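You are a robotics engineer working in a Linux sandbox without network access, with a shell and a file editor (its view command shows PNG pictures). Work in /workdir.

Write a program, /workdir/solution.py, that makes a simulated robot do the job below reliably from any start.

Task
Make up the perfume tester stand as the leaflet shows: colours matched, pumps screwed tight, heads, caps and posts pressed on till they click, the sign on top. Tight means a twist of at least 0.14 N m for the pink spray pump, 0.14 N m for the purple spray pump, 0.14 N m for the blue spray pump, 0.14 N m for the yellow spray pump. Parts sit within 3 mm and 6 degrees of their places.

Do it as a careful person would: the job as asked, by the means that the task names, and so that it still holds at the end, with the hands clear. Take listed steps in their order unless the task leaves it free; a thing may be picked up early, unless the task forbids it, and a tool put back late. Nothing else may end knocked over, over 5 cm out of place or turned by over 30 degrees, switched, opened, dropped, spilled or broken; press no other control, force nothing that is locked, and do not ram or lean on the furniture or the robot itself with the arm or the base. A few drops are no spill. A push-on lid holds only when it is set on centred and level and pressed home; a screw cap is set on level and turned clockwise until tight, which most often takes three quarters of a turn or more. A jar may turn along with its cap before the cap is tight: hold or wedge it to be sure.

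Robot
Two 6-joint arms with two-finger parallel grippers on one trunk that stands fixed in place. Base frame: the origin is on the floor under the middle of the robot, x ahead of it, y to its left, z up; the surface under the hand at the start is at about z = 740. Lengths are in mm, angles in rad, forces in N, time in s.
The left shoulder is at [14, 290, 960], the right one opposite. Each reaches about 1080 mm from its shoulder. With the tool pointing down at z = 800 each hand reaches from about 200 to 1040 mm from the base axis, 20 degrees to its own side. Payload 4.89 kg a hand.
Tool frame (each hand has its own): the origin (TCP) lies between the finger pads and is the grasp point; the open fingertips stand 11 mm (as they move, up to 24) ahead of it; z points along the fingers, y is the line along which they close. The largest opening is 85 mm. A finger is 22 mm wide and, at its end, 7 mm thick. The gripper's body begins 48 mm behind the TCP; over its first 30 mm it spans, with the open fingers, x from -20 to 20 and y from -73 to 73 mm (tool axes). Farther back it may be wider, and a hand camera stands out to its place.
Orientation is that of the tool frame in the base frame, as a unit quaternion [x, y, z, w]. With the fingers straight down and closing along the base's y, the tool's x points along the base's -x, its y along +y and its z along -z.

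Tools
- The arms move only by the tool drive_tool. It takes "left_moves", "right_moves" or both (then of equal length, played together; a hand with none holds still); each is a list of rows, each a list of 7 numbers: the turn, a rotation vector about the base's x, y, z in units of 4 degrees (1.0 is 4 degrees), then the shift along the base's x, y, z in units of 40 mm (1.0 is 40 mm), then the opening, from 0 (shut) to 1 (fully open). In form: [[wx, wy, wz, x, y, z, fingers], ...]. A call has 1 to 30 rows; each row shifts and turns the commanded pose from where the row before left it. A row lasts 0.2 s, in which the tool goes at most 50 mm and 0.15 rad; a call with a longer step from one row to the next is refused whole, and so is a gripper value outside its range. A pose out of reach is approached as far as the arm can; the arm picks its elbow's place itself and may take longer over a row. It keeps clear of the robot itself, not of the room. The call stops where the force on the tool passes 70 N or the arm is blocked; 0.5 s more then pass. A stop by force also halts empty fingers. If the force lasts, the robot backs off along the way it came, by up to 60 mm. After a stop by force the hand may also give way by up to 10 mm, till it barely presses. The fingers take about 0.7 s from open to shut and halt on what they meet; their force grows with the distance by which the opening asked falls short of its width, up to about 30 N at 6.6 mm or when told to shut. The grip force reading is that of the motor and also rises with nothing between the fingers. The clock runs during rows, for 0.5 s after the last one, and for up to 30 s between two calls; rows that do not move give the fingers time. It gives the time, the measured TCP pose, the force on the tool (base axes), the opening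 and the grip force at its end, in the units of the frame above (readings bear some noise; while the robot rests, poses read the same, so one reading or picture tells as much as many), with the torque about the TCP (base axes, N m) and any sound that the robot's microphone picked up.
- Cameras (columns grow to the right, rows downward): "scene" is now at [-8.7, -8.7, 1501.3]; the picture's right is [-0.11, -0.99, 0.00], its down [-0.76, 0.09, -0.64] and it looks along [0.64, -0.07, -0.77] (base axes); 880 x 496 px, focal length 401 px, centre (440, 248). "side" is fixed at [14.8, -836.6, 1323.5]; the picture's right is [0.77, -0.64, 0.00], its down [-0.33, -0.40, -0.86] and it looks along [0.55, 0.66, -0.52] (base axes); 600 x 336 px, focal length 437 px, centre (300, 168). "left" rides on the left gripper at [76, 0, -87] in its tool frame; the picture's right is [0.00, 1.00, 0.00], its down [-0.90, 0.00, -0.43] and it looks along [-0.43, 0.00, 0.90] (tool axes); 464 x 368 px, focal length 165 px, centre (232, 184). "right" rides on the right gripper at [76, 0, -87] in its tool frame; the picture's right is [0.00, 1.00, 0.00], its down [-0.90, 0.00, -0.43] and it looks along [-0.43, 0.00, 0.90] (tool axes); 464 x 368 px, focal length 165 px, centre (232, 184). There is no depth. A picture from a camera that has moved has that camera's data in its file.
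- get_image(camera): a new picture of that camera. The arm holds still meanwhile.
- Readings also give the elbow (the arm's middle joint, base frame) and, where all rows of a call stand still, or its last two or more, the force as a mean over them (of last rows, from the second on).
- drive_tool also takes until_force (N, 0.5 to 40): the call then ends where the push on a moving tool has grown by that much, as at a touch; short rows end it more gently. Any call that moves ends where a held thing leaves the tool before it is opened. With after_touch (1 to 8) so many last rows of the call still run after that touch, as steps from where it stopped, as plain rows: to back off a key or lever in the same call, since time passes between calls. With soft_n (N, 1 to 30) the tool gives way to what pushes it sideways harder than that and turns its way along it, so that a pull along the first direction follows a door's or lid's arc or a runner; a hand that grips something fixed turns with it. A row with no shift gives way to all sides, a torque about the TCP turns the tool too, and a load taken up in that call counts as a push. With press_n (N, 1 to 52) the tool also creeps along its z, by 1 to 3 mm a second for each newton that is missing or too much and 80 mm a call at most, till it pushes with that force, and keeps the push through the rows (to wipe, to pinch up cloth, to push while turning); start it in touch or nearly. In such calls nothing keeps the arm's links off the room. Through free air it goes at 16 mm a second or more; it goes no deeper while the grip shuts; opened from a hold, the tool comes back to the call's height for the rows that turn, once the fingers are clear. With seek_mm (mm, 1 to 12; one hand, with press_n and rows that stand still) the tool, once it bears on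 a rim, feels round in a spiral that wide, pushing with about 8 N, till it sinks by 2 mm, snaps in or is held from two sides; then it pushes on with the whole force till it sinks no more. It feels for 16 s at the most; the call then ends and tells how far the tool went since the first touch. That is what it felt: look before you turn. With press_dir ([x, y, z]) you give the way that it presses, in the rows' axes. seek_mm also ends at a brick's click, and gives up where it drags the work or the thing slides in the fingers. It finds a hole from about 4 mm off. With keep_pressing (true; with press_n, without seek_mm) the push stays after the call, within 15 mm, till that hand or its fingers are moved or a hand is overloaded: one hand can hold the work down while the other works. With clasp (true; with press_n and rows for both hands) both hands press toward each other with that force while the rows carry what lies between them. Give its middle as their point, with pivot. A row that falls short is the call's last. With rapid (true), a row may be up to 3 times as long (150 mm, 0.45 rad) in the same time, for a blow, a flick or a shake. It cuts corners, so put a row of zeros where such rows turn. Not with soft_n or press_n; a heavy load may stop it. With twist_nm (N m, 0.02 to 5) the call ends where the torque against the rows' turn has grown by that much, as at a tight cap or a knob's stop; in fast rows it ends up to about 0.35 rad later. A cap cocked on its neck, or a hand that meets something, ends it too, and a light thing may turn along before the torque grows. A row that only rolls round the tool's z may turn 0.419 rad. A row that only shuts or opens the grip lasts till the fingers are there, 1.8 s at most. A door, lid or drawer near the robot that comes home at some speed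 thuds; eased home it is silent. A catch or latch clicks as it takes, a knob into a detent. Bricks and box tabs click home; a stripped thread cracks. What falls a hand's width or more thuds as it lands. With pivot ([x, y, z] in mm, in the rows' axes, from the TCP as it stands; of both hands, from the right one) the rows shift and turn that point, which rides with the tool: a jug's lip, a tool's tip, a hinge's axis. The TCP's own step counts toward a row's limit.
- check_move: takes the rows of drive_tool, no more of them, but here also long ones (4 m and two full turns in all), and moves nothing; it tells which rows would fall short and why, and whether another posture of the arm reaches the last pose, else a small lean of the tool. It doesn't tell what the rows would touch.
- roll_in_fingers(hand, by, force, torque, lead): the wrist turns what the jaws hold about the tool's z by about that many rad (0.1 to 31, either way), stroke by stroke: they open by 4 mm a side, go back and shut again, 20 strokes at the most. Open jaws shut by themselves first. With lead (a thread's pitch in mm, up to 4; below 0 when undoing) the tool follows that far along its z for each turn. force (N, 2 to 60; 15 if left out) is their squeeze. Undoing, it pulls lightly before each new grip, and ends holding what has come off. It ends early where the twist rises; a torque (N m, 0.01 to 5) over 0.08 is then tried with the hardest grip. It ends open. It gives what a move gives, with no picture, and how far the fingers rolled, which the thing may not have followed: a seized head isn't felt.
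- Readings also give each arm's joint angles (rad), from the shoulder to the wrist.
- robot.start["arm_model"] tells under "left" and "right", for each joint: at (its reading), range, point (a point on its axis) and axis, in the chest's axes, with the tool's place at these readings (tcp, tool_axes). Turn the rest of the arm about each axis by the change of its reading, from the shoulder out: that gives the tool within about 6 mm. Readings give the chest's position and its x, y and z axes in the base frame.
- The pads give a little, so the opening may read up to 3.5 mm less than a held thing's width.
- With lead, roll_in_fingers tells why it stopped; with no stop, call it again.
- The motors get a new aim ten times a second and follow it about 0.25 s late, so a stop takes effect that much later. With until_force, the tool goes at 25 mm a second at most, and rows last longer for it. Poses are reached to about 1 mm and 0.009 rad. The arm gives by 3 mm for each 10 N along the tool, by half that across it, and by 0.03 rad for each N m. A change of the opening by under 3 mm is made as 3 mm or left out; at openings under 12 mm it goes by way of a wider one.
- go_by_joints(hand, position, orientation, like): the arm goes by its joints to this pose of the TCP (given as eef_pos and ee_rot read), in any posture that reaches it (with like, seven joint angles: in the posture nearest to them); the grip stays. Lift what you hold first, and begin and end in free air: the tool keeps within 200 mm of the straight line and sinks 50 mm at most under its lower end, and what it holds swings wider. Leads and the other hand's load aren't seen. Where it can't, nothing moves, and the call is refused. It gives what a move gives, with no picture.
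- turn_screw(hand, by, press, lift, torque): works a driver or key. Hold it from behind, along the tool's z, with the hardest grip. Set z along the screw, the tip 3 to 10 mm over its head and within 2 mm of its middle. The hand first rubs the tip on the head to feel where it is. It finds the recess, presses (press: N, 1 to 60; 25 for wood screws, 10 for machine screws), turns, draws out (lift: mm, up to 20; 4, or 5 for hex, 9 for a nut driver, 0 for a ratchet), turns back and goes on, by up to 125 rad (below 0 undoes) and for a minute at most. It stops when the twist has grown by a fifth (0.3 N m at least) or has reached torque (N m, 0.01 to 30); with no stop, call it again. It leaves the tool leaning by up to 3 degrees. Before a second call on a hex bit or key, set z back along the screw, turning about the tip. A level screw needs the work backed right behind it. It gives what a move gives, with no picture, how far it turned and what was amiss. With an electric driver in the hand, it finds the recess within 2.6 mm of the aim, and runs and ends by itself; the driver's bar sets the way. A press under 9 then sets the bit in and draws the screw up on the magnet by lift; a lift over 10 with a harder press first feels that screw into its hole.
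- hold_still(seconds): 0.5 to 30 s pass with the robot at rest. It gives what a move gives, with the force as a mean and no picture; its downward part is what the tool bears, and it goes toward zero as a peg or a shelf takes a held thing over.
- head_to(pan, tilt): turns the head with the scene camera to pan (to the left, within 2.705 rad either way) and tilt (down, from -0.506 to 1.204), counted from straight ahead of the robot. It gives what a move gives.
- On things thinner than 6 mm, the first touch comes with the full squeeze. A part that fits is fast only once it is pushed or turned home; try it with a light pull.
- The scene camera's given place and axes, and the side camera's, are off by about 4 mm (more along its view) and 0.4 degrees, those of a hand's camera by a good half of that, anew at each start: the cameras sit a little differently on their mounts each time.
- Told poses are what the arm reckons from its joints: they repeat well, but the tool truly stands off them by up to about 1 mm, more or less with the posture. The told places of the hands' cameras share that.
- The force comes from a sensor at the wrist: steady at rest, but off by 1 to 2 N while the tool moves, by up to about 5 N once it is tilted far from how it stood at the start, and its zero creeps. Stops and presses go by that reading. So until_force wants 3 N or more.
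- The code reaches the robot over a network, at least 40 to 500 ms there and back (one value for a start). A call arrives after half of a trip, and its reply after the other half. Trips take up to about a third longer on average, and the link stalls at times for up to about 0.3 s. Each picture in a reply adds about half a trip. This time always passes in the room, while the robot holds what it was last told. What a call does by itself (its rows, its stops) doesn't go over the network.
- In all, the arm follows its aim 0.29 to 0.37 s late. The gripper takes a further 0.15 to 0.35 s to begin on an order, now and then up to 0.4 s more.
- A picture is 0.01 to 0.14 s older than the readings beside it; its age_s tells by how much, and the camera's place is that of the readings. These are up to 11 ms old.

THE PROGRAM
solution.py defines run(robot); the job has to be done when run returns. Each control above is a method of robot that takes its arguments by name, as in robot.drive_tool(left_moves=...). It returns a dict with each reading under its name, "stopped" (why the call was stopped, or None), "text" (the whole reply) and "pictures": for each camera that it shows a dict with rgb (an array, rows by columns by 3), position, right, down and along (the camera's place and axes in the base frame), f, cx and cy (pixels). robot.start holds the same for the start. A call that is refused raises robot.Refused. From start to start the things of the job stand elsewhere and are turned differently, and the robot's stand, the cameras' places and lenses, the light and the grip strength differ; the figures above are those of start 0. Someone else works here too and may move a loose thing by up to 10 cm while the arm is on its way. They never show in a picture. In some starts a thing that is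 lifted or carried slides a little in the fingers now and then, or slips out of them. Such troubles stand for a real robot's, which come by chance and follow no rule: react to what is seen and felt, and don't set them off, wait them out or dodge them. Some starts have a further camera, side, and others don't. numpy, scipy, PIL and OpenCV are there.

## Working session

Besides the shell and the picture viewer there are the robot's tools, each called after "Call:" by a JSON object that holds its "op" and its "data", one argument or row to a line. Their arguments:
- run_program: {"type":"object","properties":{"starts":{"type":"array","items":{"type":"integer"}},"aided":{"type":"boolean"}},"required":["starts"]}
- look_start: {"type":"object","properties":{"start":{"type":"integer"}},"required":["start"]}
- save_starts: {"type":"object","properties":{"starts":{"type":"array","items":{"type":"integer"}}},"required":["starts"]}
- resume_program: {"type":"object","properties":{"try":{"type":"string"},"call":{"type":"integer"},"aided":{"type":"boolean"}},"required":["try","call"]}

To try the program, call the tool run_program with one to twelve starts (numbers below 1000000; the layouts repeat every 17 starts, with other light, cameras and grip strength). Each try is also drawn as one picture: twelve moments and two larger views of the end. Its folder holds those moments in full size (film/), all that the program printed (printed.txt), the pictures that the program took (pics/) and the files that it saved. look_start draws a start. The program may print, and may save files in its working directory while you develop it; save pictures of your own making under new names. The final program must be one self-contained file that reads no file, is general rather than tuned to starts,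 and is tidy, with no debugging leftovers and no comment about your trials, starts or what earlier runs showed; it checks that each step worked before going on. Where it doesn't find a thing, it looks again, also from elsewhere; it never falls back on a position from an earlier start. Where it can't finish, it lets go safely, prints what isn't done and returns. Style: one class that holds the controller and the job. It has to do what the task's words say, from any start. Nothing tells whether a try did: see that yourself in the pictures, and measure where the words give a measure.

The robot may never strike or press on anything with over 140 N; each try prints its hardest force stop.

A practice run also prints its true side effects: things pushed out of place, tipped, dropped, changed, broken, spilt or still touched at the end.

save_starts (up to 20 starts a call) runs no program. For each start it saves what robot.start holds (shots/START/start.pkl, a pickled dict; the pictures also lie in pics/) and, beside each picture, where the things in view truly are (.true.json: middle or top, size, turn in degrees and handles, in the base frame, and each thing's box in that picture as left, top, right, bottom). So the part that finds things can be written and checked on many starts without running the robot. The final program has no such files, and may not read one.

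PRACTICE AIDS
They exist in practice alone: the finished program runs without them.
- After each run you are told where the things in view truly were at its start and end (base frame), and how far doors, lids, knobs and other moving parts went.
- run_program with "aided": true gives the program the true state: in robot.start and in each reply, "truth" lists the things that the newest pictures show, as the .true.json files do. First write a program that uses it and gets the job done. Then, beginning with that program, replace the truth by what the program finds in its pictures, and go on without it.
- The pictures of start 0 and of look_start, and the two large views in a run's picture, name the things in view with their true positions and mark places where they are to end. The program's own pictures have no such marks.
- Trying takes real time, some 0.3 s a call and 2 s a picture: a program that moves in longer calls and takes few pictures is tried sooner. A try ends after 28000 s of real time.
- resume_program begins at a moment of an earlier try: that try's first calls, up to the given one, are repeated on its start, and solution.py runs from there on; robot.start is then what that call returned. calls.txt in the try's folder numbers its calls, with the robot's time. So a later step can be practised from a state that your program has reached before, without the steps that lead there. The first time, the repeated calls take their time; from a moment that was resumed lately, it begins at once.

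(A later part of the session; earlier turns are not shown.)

View /workdir/view/m0.png

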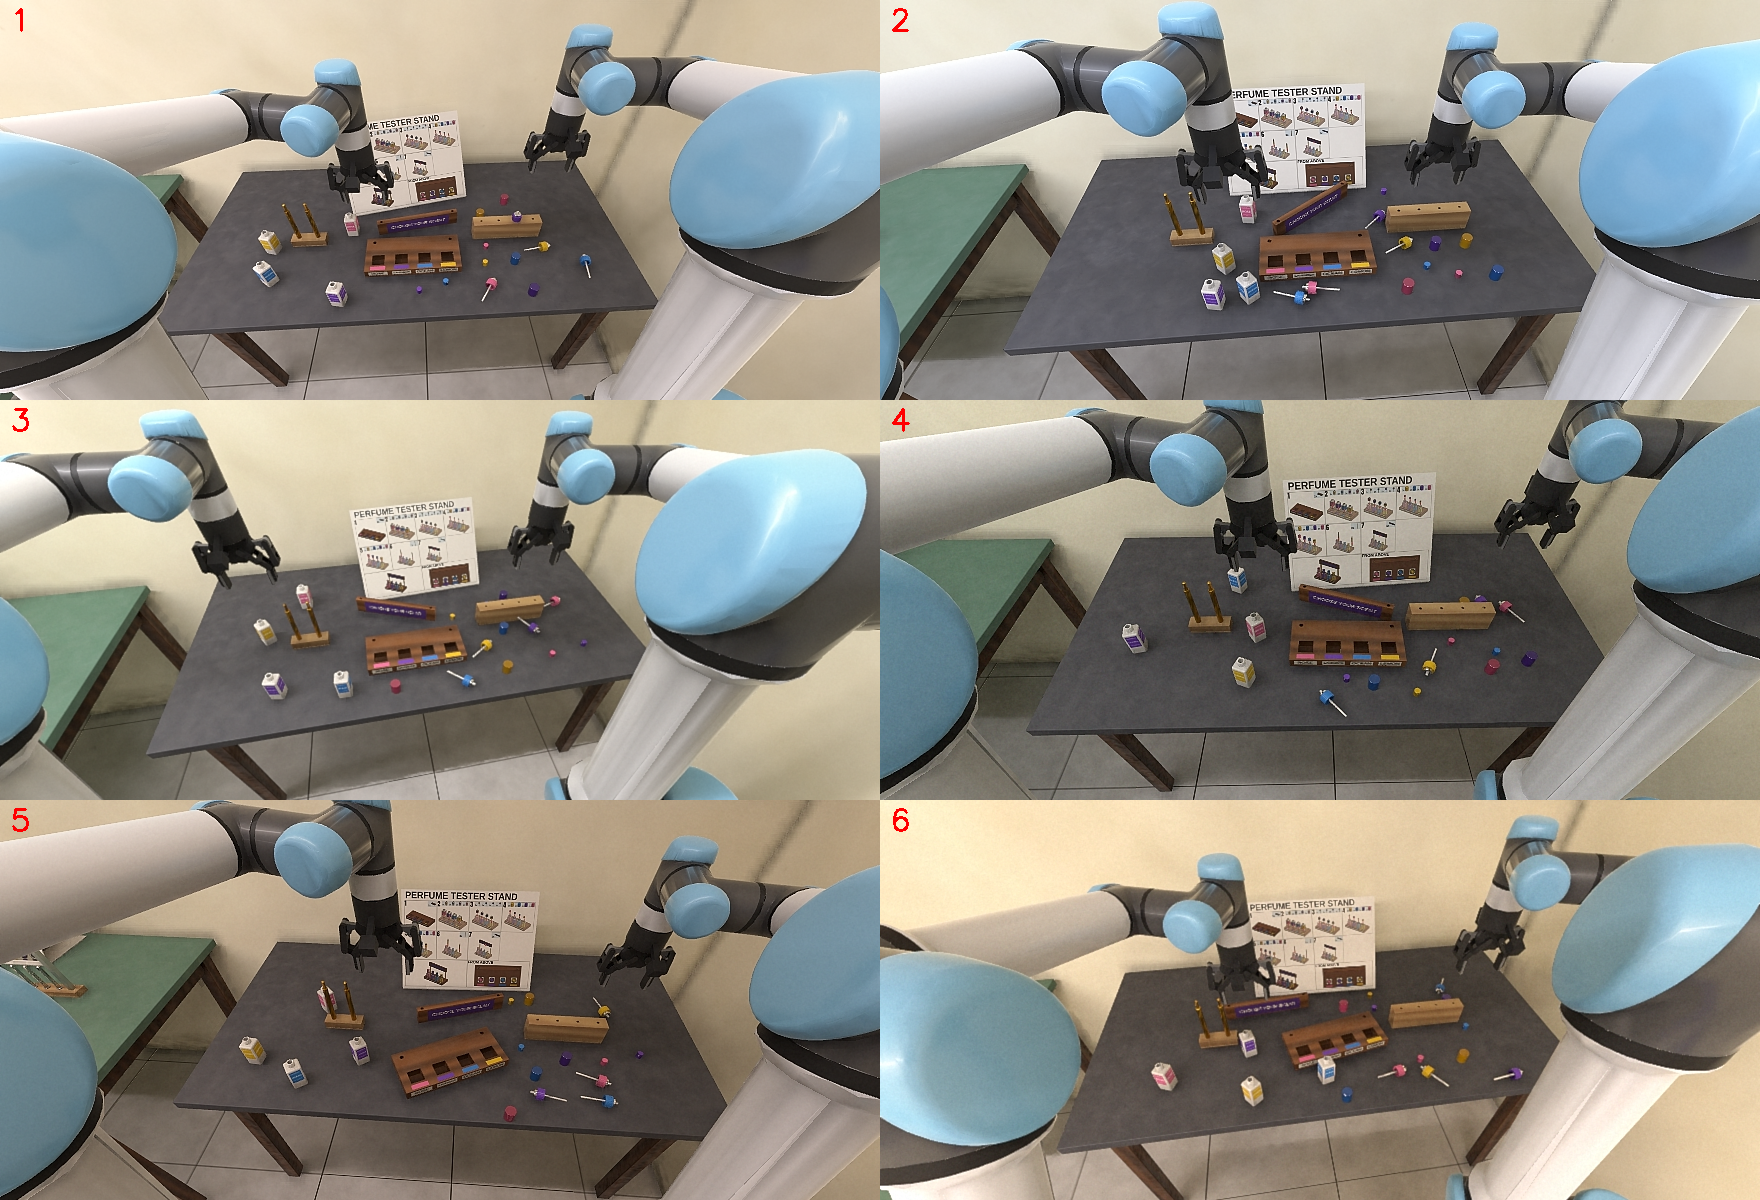

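View /workdir/view/m1.png

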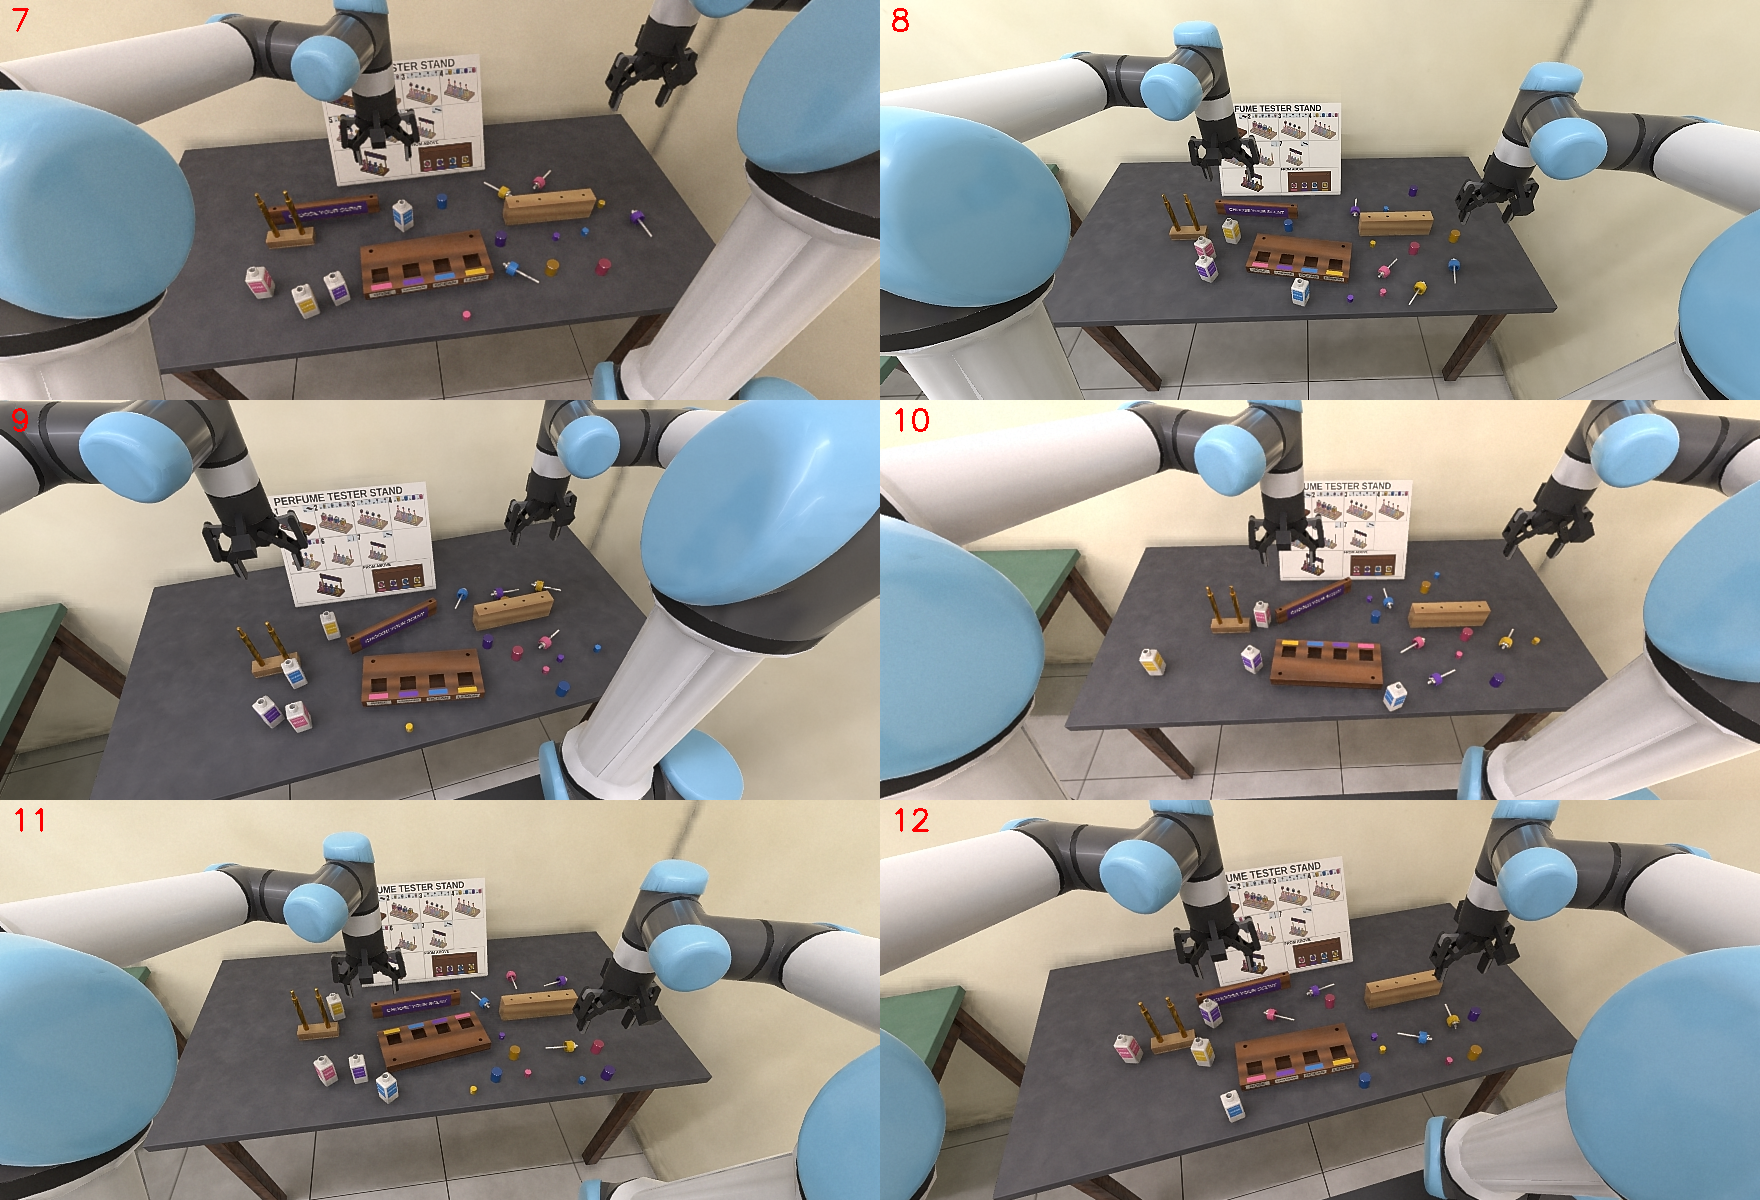

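View /workdir/view/m2.png

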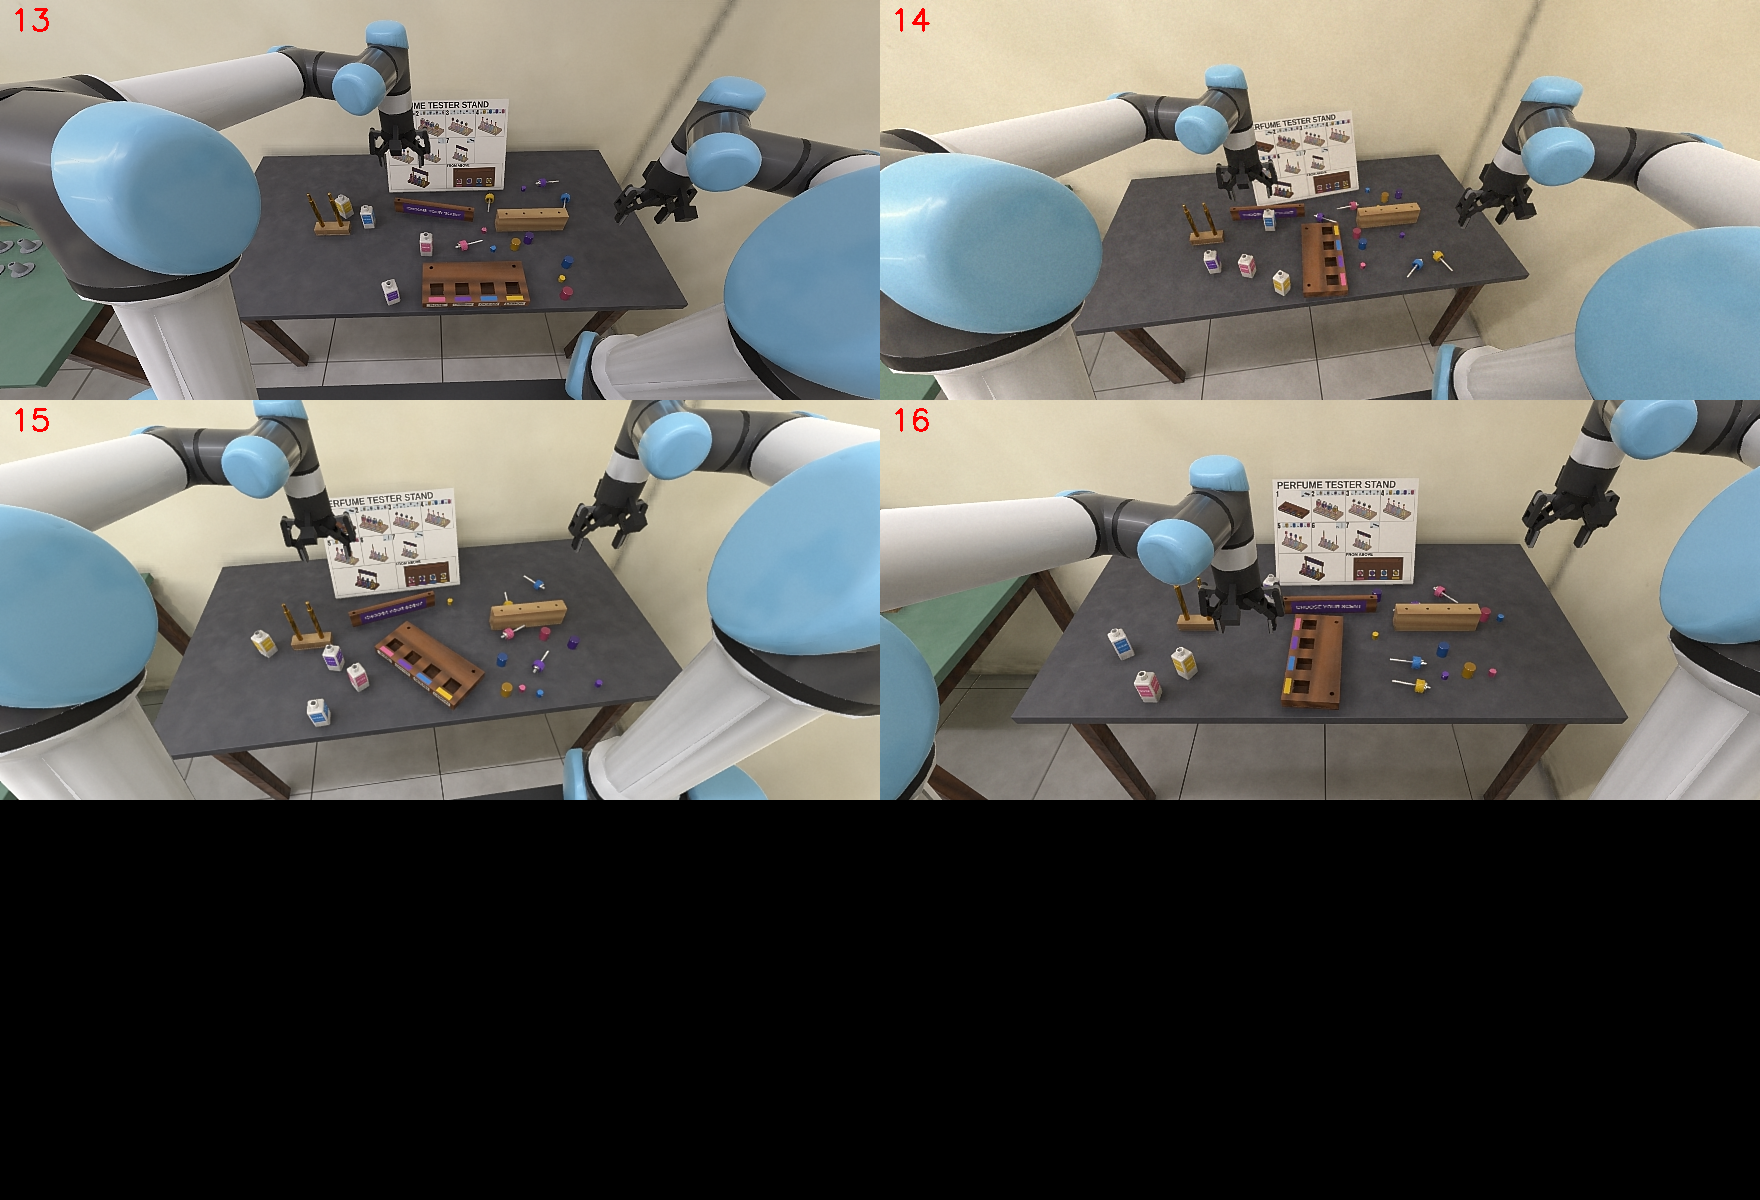

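```bash
cd /workdir; cat > solution.py <<'E'
import numpy as np, time, os, sys
from scipy.spatial.transform import Rotation as Rot
R0=np.array([[-1.,0,0],[0,1,0],[0,0,-1]])
def Rz(a): return Rot.from_euler('z',a,degrees=True).as_matrix()
def Ry(a): return Rot.from_euler('y',a,degrees=True).as_matrix()
class C:
    def __init__(s,robot):
        s.r=robot; s.st=robot.start; s.g={'left':1,'right':1}
    def pose(s,h): return np.array(s.st[h+'_eef_pos']),Rot.from_quat(s.st[h+'_ee_rot']).as_matrix()
    def go(s,h,p,R,g=None,**kw):
        p0,R_=s.pose(h)
        if g is not None: s.g[h]=g
        d=np.array(p)-p0; w=Rot.from_matrix(R@R_.T).as_rotvec()
        n=int(max(1,np.ceil(np.linalg.norm(d)/40),np.ceil(np.linalg.norm(w)/0.13)))
        rows=[list(np.degrees(w)/4/n)+list(d/40/n)+[s.g[h]]]*n
        t=time.time()
        s.st=s.r.drive_tool(**{h+'_moves':rows},**kw)
        print('go',h,np.round(p),n,'->',s.st[h+'_eef_pos'],s.st['stopped'],list(s.st.get('pictures',{})),round(time.time()-t,2),s.st['time_s'])
    def pic(s,c):
        t=time.time(); r=s.r.get_image(camera=c); print('pic',c,round(time.time()-t,2)); return r
def run(robot):
    print(os.getcwd(),os.listdir('.'),sys.version,os.cpu_count())
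    c=C(robot)
    for t in robot.start['truth']: print(t)
    c.go('left',[600,100,1000],R0)
    print(c.st['text']); print([k for k in c.st])
    r=c.pic('left'); print(r['text']); print([k for k in r])
    c.go('left',[750,20,960],Ry(-35)@R0); c.pic('left')
    c.go('left',[850,20,930],Ry(-40)@R0); c.pic('left')
    c.go('left',[900,60,900],Ry(-40)@R0); c.pic('left')
    c.go('left',[900,-120,900],Ry(-40)@R0); c.pic('left')
    c.go('left',[880,-120,830],Ry(-40)@R0); c.pic('left')
    c.go('left',[880,20,830],Ry(-40)@R0); c.pic('left')
    c.go('left',[750,20,960],Ry(-35)@R0)
    c.go('left',[600,300,960],R0); c.pic('left')
    c.go('left',[600,300,880],R0); c.pic('left')
    c.go('left',[543,329,860],R0); c.pic('left')
    c.go('left',[560,145,860],R0); c.pic('left')
    c.go('left',[560,400,1000],R0)
    c.go('right',[477,-445,800],R0); c.pic('right')
    c.go('right',[477,-445,780],R0); c.pic('right')
    c.go('right',[463,-344,790],R0); c.pic('right')
    c.go('right',[463,-344,770],R0); c.pic('right')
    c.go('right',[463,-344,850],R0)
    c.go('right',[611,-341,800],R0); c.pic('right')
    c.go('right',[611,-341,900],R0)
    c.go('right',[720,-420,860],R0); c.pic('right')
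    c.go('right',[560,-130,900],R0); c.pic('right')
    c.go('right',[560,-130,820],R0); c.pic('right')
    c.go('right',[560,-130,900],R0)
    c.go('right',[560,-450,1000],R0)
    c.pic('scene')
E
```

```text
(no output)
```

Call:
{"op": "run_program", "data": {
  "starts": [0],
  "aided": true
}}

```text
start 0: the program ran to its end; ended at 55 s after 45 calls; force stops 0; side effects: none; picture: runs/002_start0/film.png
truly, at the start (base frame, mm): tester stand middle [540.0, -130.0, 755.0], turned 104.0 degrees; pink perfume bottle middle [534.0, 92.0, 782.0], turned -8.0 degrees; purple perfume bottle middle [797.0, 362.0, 782.0], turned -41.0 degrees; blue perfume bottle middle [543.0, 329.0, 782.0], turned -146.0 degrees; yellow perfume bottle middle [508.0, 169.0, 782.0], turned 57.0 degrees; scent sign middle [688.0, 145.0, 765.0], turned -179.0 degrees; pink spray pump middle [477.0, -445.0, 755.0], turned 67.0 degrees; pink spray head middle [463.0, -344.0, 748.0], turned 118.0 degrees; pink dust cap middle [786.0, -382.0, 756.0], turned -77.0 degrees; purple spray pump middle [616.0, -464.0, 755.0], turned 93.0 degrees; purple spray head middle [539.0, -323.0, 748.0], turned 175.0 degrees; purple dust cap middle [611.0, -341.0, 756.0], turned 123.0 degrees; blue spray pump middle [833.0, -88.0, 755.0], turned 109.0 degrees; blue dust cap middle [659.0, -605.0, 756.0], turned 32.0 degrees; yellow spray pump middle [726.0, -185.0, 755.0], turned 59.0 degrees; yellow spray head middle [530.0, -578.0, 748.0], turned -155.0 degrees
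truly, at the end (base frame, mm): tester stand middle [540.0, -130.0, 755.0], turned 104.0 degrees; pink perfume bottle middle [534.0, 92.0, 782.0], turned -8.0 degrees; purple perfume bottle middle [797.0, 362.0, 782.0], turned -41.0 degrees; blue perfume bottle middle [543.0, 329.0, 782.0], turned -146.0 degrees; yellow perfume bottle middle [508.0, 169.0, 782.0], turned 57.0 degrees; scent sign middle [688.0, 145.0, 765.0], turned -179.0 degrees; pink spray pump middle [477.0, -445.0, 755.0], turned 67.0 degrees; pink spray head middle [463.0, -344.0, 748.0], turned 118.0 degrees; pink dust cap middle [786.0, -382.0, 756.0], turned -77.0 degrees; purple spray pump middle [616.0, -464.0, 755.0], turned 93.0 degrees; purple spray head middle [539.0, -323.0, 748.0], turned 175.0 degrees; purple dust cap middle [611.0, -341.0, 756.0], turned 123.0 degrees; blue spray pump middle [833.0, -88.0, 755.0], turned 109.0 degrees; blue dust cap middle [659.0, -605.0, 756.0], turned 32.0 degrees; yellow spray pump middle [726.0, -185.0, 755.0], turned 59.0 degrees; yellow spray head middle [530.0, -578.0, 748.0], turned -155.0 degrees
]]
head pan, tilt: [-0.112, 0.871]
['stopped', 'text', 'time_s', 'left_eef_pos', 'left_ee_rot', 'left_ft_force', 'left_wrist_torque', 'left_gripper_width', 'left_finger_force', 'left_joint angles', 'left_elbow', 'right_eef_pos', 'right_ee_rot', 'right_ft_force', 'right_wrist_torque', 'right_gripper_width', 'right_finger_force', 'right_joint angles', 'right_elbow', "left joints allow a turn about the tool's z of", 'chest position', 'chest axes', 'head pan, tilt', 'truth', 'pictures']
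pic left 0.48
taken
['stopped', 'text', 'taken', 'truth', 'pictures']
go left [750  20 960] 5 -> [749.5, 21.2, 959.8] None [] 1.56 3.6
pic left 0.49
go left [850  20 930] 3 -> [850.9, 18.7, 929.8] None [] 1.26 5.6
pic left 0.55
go left [900  60 900] 2 -> [899.4, 60.4, 899.4] None [] 1.02 7.4
pic left 0.46
go left [ 900 -120  900] 5 -> [901.0, -119.3, 900.4] None [] 1.93 10.7
pic left 0.58
go left [ 880 -120  830] 2 -> [879.5, -120.8, 830.3] None [] 1.72 13.4
pic left 0.45
go left [880  20 830] 4 -> [880.0, 20.0, 829.7] None [] 1.45 15.6
pic left 0.53
go left [750  20 960] 5 -> [749.8, 20.0, 960.1] None [] 1.68 18.0
go left [600 300 960] 8 -> [599.8, 299.3, 960.5] None [] 1.8 20.6
pic left 0.47
go left [600 300 880] 3 -> [600.3, 300.1, 879.8] None [] 1.14 22.6
pic left 0.56
go left [543 329 860] 2 -> [542.7, 328.9, 860.5] None [] 1.01 24.4
pic left 0.46
go left [560 145 860] 5 -> [560.6, 144.9, 859.7] None [] 1.87 26.7
pic left 0.53
go left [ 560  400 1000] 8 -> [559.6, 400.4, 999.6] None [] 2.38 29.7
go right [ 477 -445  800] 8 -> [477.1, -444.5, 799.6] None [] 2.22 32.3
pic right 0.51
go right [ 477 -445  780] 1 -> [477.4, -445.6, 780.7] None [] 1.12 33.9
pic right 0.51
go right [ 463 -344  790] 3 -> [462.9, -343.4, 789.5] None [] 1.33 36.0
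pic right 0.57
go right [ 463 -344  770] 1 -> [463.0, -344.5, 770.3] None [] 0.93 37.6
pic right 0.49
go right [ 463 -344  850] 2 -> [462.9, -344.5, 849.9] None [] 1.06 39.4
go right [ 611 -341  800] 4 -> [611.2, -340.5, 799.9] None [] 1.4 41.1
pic right 0.58
go right [ 611 -341  900] 3 -> [610.6, -340.6, 900.1] None [] 1.3 43.1
go right [ 720 -420  860] 4 -> [720.0, -420.3, 860.1] None [] 1.31 44.8
pic right 0.5
go right [ 560 -130  900] 9 -> [559.7, -129.3, 899.5] None [] 2.21 48.0
pic right 0.62
go right [ 560 -130  820] 2 -> [559.9, -130.3, 819.9] None [] 1.09 49.8
pic right 0.48
go right [ 560 -130  900] 3 -> [559.4, -130.1, 900.4] None [] 1.2 51.8
go right [ 560 -450 1000] 9 -> [560.4, -449.8, 1000.4] None [] 2.02 54.6
pic scene 0.83
```

```bash
cd /workdir; ls runs/002_start0 runs/002_start0/pics | head -80; head -c 6000 runs/002_start0/printed.txt; head -5 runs/002_start0/calls.txt
```

```text
runs/002_start0:
calls.txt
film
film.png
pics
printed.txt
solution.py

runs/002_start0/pics:
000_left.json
000_left.png
000_right.json
000_right.png
000_scene.json
000_scene.png
000_side.json
000_side.png
002_left.json
002_left.png
004_left.json
004_left.png
007_left.json
007_left.png
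009_left.json
009_left.png
012_left.json
012_left.png
014_left.json
014_left.png
016_left.json
016_left.png
020_left.json
020_left.png
023_left.json
023_left.png
025_left.json
025_left.png
027_left.json
027_left.png
031_right.json
031_right.png
033_right.json
033_right.png
036_right.json
036_right.png
038_right.json
038_right.png
042_right.json
042_right.png
045_right.json
045_right.png
048_right.json
048_right.png
050_right.json
050_right.png
054_scene.json
054_scene.png
/workdir/runs/002_start0 ['.link', 'solution.py', 'printed.txt', 'pics'] 3.13.15 (main, Aug  5 2026, 12:25:43) [GCC 15.3.0] 2
{'name': 'tester stand', 'centre': [540.0, -130.0, 755.0], 'size': [290.0, 132.0, 30.0], 'yaw': 104.0, 'tilt': 0, 'foot_top_z': [740.0, 770.0]}
{'name': 'pink perfume bottle', 'centre': [534.0, 92.0, 782.0], 'size': [36.0, 36.0, 85.0], 'yaw': -8.0, 'tilt': 0, 'foot_top_z': [740.0, 825.0]}
{'name': 'purple perfume bottle', 'centre': [797.0, 362.0, 782.0], 'size': [36.0, 36.0, 85.0], 'yaw': -41.0, 'tilt': 0, 'foot_top_z': [740.0, 825.0]}
{'name': 'blue perfume bottle', 'centre': [543.0, 329.0, 782.0], 'size': [36.0, 36.0, 85.0], 'yaw': -146.0, 'tilt': 0, 'foot_top_z': [740.0, 825.0]}
{'name': 'yellow perfume bottle', 'centre': [508.0, 169.0, 782.0], 'size': [36.0, 36.0, 85.0], 'yaw': 57.0, 'tilt': 0, 'foot_top_z': [740.0, 825.0]}
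{'name': 'scent sign', 'centre': [688.0, 145.0, 765.0], 'size': [270.0, 18.0, 50.0], 'yaw': -179.0, 'tilt': 0, 'foot_top_z': [740.0, 790.0]}
{'name': 'pink spray pump', 'centre': [477.0, -445.0, 755.0], 'size': [29.0, 29.0, 90.0], 'yaw': 67.0, 'tilt': 90, 'foot_top_z': [740.0, 769.0]}
{'name': 'pink spray head', 'centre': [463.0, -344.0, 748.0], 'size': [16.0, 16.0, 16.0], 'yaw': 118.0, 'tilt': 0, 'foot_top_z': [740.0, 756.0]}
{'name': 'pink dust cap', 'centre': [786.0, -382.0, 756.0], 'size': [28.0, 28.0, 32.0], 'yaw': -77.0, 'tilt': 0, 'foot_top_z': [740.0, 772.0]}
{'name': 'purple spray pump', 'centre': [616.0, -464.0, 755.0], 'size': [29.0, 29.0, 90.0], 'yaw': 93.0, 'tilt': 90, 'foot_top_z': [740.0, 769.0]}
{'name': 'purple spray head', 'centre': [539.0, -323.0, 748.0], 'size': [16.0, 16.0, 16.0], 'yaw': 175.0, 'tilt': 0, 'foot_top_z': [740.0, 756.0]}
{'name': 'purple dust cap', 'centre': [611.0, -341.0, 756.0], 'size': [28.0, 28.0, 32.0], 'yaw': 123.0, 'tilt': 0, 'foot_top_z': [740.0, 772.0]}
{'name': 'blue spray pump', 'centre': [833.0, -88.0, 755.0], 'size': [29.0, 29.0, 90.0], 'yaw': 109.0, 'tilt': 90, 'foot_top_z': [740.0, 769.0]}
{'name': 'blue dust cap', 'centre': [659.0, -605.0, 756.0], 'size': [28.0, 28.0, 32.0], 'yaw': 32.0, 'tilt': 0, 'foot_top_z': [740.0, 772.0]}
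{'name': 'yellow spray pump', 'centre': [726.0, -185.0, 755.0], 'size': [29.0, 29.0, 90.0], 'yaw': 59.0, 'tilt': 90, 'foot_top_z': [740.0, 769.0]}
{'name': 'yellow spray head', 'centre': [530.0, -578.0, 748.0], 'size': [16.0, 16.0, 16.0], 'yaw': -155.0, 'tilt': 0, 'foot_top_z': [740.0, 756.0]}
go left [ 600  100 1000] 2 -> [600.1, 99.7, 1000.3] None [] 0.82 1.2
time_s: 1.2
left_eef_pos: [600.1, 99.7, 1000.3]
left_ee_rot: [0.001, 1.0, 0.001, -0.001]
left_ft_force: [-0.1, 0.0, 0.1]
left_wrist_torque: [-0.01, -0.03, 0.0]
left_gripper_width: 85.1
left_finger_force: 0.1
left_joint angles: [0.319, 0.337, 0.0, 1.543, 1.878, 1.571, 0.318]
left_elbow: [190.9, 368.9, 1361.2]
right_eef_pos: [517.5, -440.1, 1082.2]
right_ee_rot: [-0.001, 1.0, 0.0, 0.0]
right_ft_force: [0.2, -0.2, 0.1]
right_wrist_torque: [0.03, 0.02, 0.0]
right_gripper_width: 85.1
right_finger_force: 0.0
right_joint angles: [-0.34, -0.117, 0.0, 1.836, 1.719, 1.571, -0.342]
right_elbow: [14.9, -396.9, 1382.1]
left joints allow a turn about the tool's z of: [3.316, -2.618]
chest position: [0.3, -0.1, 959.9]
chest axes: [[1.0, 0.0, 0.0], [0.0, 1.0, 0.0001], [0.0, -0.0001, 1.0]]
head pan, tilt: [-0.112, 0.871]
['stopped', 'text', 'time_s', 'left_eef_pos', 'left_ee_rot', 'left_ft_force', 'left_wrist_torque', 'left_gripper_width', 'left_finger_force', 'left_joint angles', 'left_elbow', 'right_eef_pos', 'right_ee_rot', 'right_ft_force', 'right_wrist_torque', 'right_gripper_width', 'right_finger_force', 'right_joint angles', 'right_elbow', "left joints allow a turn about the tool's z of", 'chest position', 'chest axes', 'head pan, tilt', 'truth', 'pictures']
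pic left 0.48
taken
['stopped', 'text', 'taken', 'truth', 'pictures']
go left [750  20 960] 5 -> [749.5, 21.2, 959.8] None [] 1.56 3.6
pic left 0.49
go left [850  20 930] 3 -> [850.9, 18.7, 929.8] None [] 1.26 5.6
pic left 0.55
go left [900  60 900] 2 -> [899.4, 60.4, 899.4] None [] 1.02 7.4
pic left 0.46
go left [ 900 -120  900] 5 -> [901.0, -119.3, 900.4] None [] 1.93 10.7
pic left 0.58
go left [ 880 -120  830] 2 -> [879.5, -120.8, 830.3] None [] 1.72 13.4
pic left 0.45
go left [880  20 830] 4 -> [880.0, 20.0, 829.7] None [] 1.45 15.6
pic left 0.53
go left [750  20 960] 5 -> [749.8, 20.0, 960.1] None [] 1.68 18.0
go left [600 300 960] 8 -> [599.8, 299.3, 960.5] None [] 1.8 20.6
pic left 0.47
go left [600 300 880] 3 -> [600.3, 300.1, 879.8] None [] 1.14 22.6
pic left 0.56
go left [543 329 860] 2 -> [542.7, 328.9, 860.5] None [] 1.01 24.4
pic left 0.46
go left [560 145 860] 5 -> [560.6, 144.9, 859.7] None [] 1.87 26.7
pic left 0.53
go left [ 560  400 1000] 8 -> [559.6, 400.4, 999.6] None [] 2.38 29.7
go right [ 477 -445  800] 8 -> [477.1, -444.5, 799.6] None [] 2.22 32.3
pic right 0.51
go right [ 477 -445  780] 1 -> [477.4, -445.6, 780.7] None [] 1.12 33.9
pic right 0.51
go right [ 463 -344  790] 3 -> [462.9, -343.4, 789.5] None [] 1.33 36.0
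pic right 0.57
go right [ 463 -344  770] 1 -> [463.0, -344.5, 770.3] None [] 0.93 37.6
pic right 0.49
go right [ 463 -344  850] 2 -> [462.9, -344.5, 849.9] None [] 1.06 39.4
go right [ 611 -341  800] 4 -> [611.2, -340.5, 799.9] None [] 1.4 41.1
pic right 0.58
go right [ 611 -341  900] 3 -> [610.6, -340.6, 900.1] None [] 1.3 43.1
go right [ 720 -420  860] 4 -> [720.0, -420.3, 860.1] None [] 1.31 44.8
pic right 0.5
go right [ 560 -130  900] 9 -> [559.7, -129.3, 899.5] None [] 2.21 48.0
pic right 0.62
go right [ 560 -130  820] 2 -> [559.9, -130.3, 819.9] None [] 1.09 49.8
pic right 0.48
go right [ 560 -130  900] 3 -> [559.4, -130.1, 900.4] None [] 1.2 51.8
go right [ 560 -450 1000] 9 -> [560.4, -449.8, 1000.4] None [] 2.02 54.6
pic scene 0.83
1 1.2 s drive_tool
2 1.5 s get_image
3 3.6 s drive_tool
4 3.9 s get_image
5 5.6 s drive_tool
```

View /workdir/runs/002_start0/film.png

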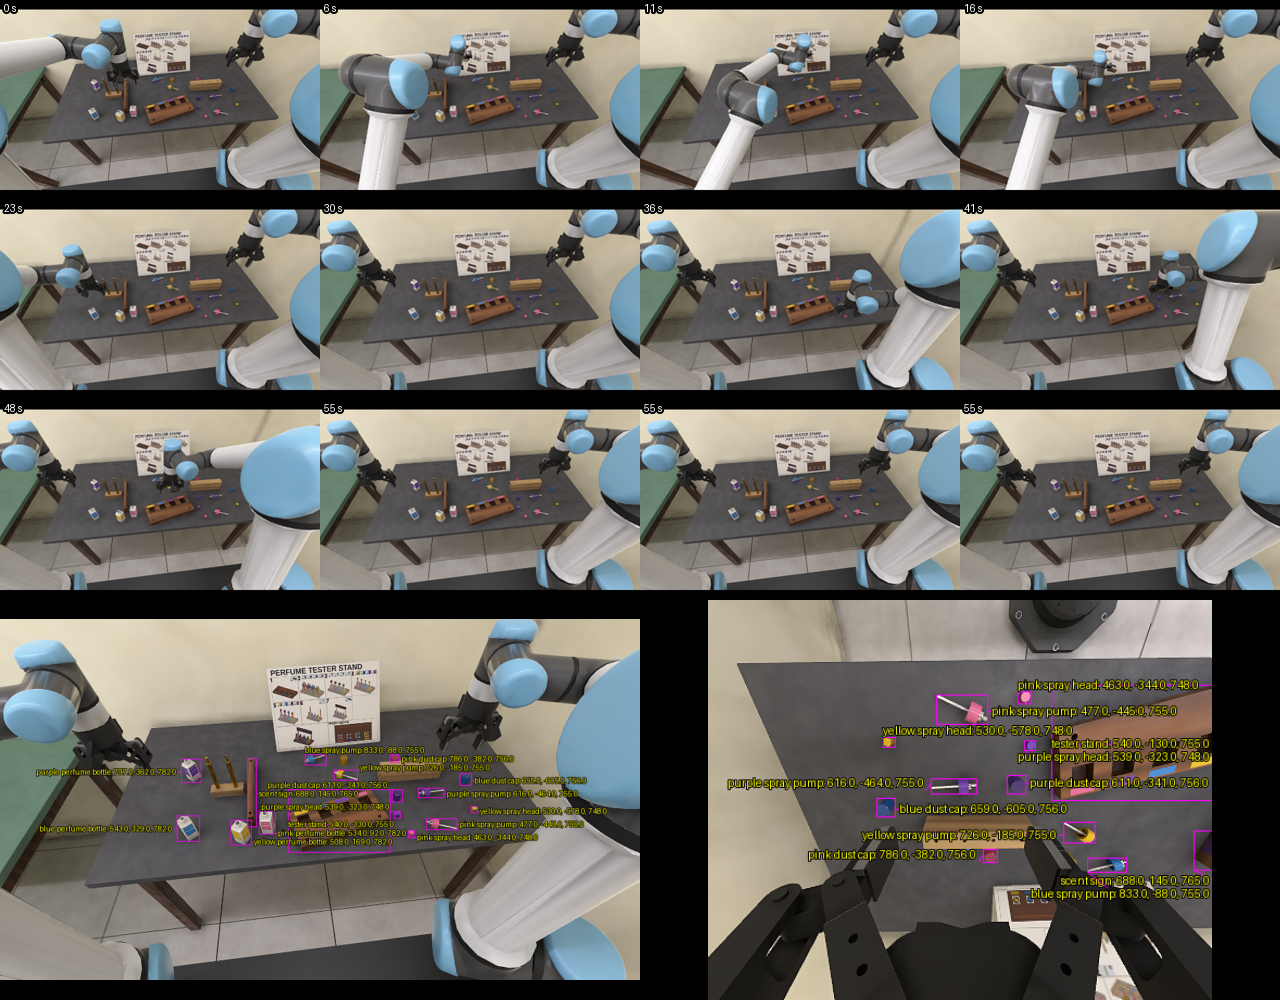

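```bash
cd /workdir; cat > mont.py <<'E'
import cv2, numpy as np, sys, os
def mont(files,out,cols=3,scale=1.0,crop=None,rot=False):
    ims=[]
    for f in files:
        a=cv2.imread(f) if isinstance(f,str) else f
        if crop: a=a[crop[1]:crop[3],crop[0]:crop[2]]
        if rot: a=a[::-1,::-1]
        a=cv2.resize(a,None,fx=scale,fy=scale,interpolation=cv2.INTER_CUBIC)
        if isinstance(f,str): cv2.putText(a,os.path.basename(f)[:-4],(4,14),0,.5,(0,255,0),1)
        ims.append(a)
    H=max(a.shape[0] for a in ims); W=max(a.shape[1] for a in ims)
    ims=[np.pad(a,((0,H-a.shape[0]),(0,W-a.shape[1]),(0,0))) for a in ims]
    while len(ims)%cols: ims.append(np.zeros_like(ims[0]))
    cv2.imwrite(out,np.vstack([np.hstack(ims[i:i+cols]) for i in range(0,len(ims),cols)]))
E
python3 -c "
from mont import *
P='runs/002_start0/pics/'
mont([P+f'{n:03d}_left.png' for n in (9,12,14,16)],'view/a.png',2,2.0,rot=True)
mont([P+f'{n:03d}_left.png' for n in (20,23,25,27)],'view/b.png',2,1.8)
mont([P+f'{n:03d}_right.png' for n in (33,38,42,45,48,50)],'view/c.png',2,1.8,crop=(0,0,464,300))
"
```

```text
(no output)
```

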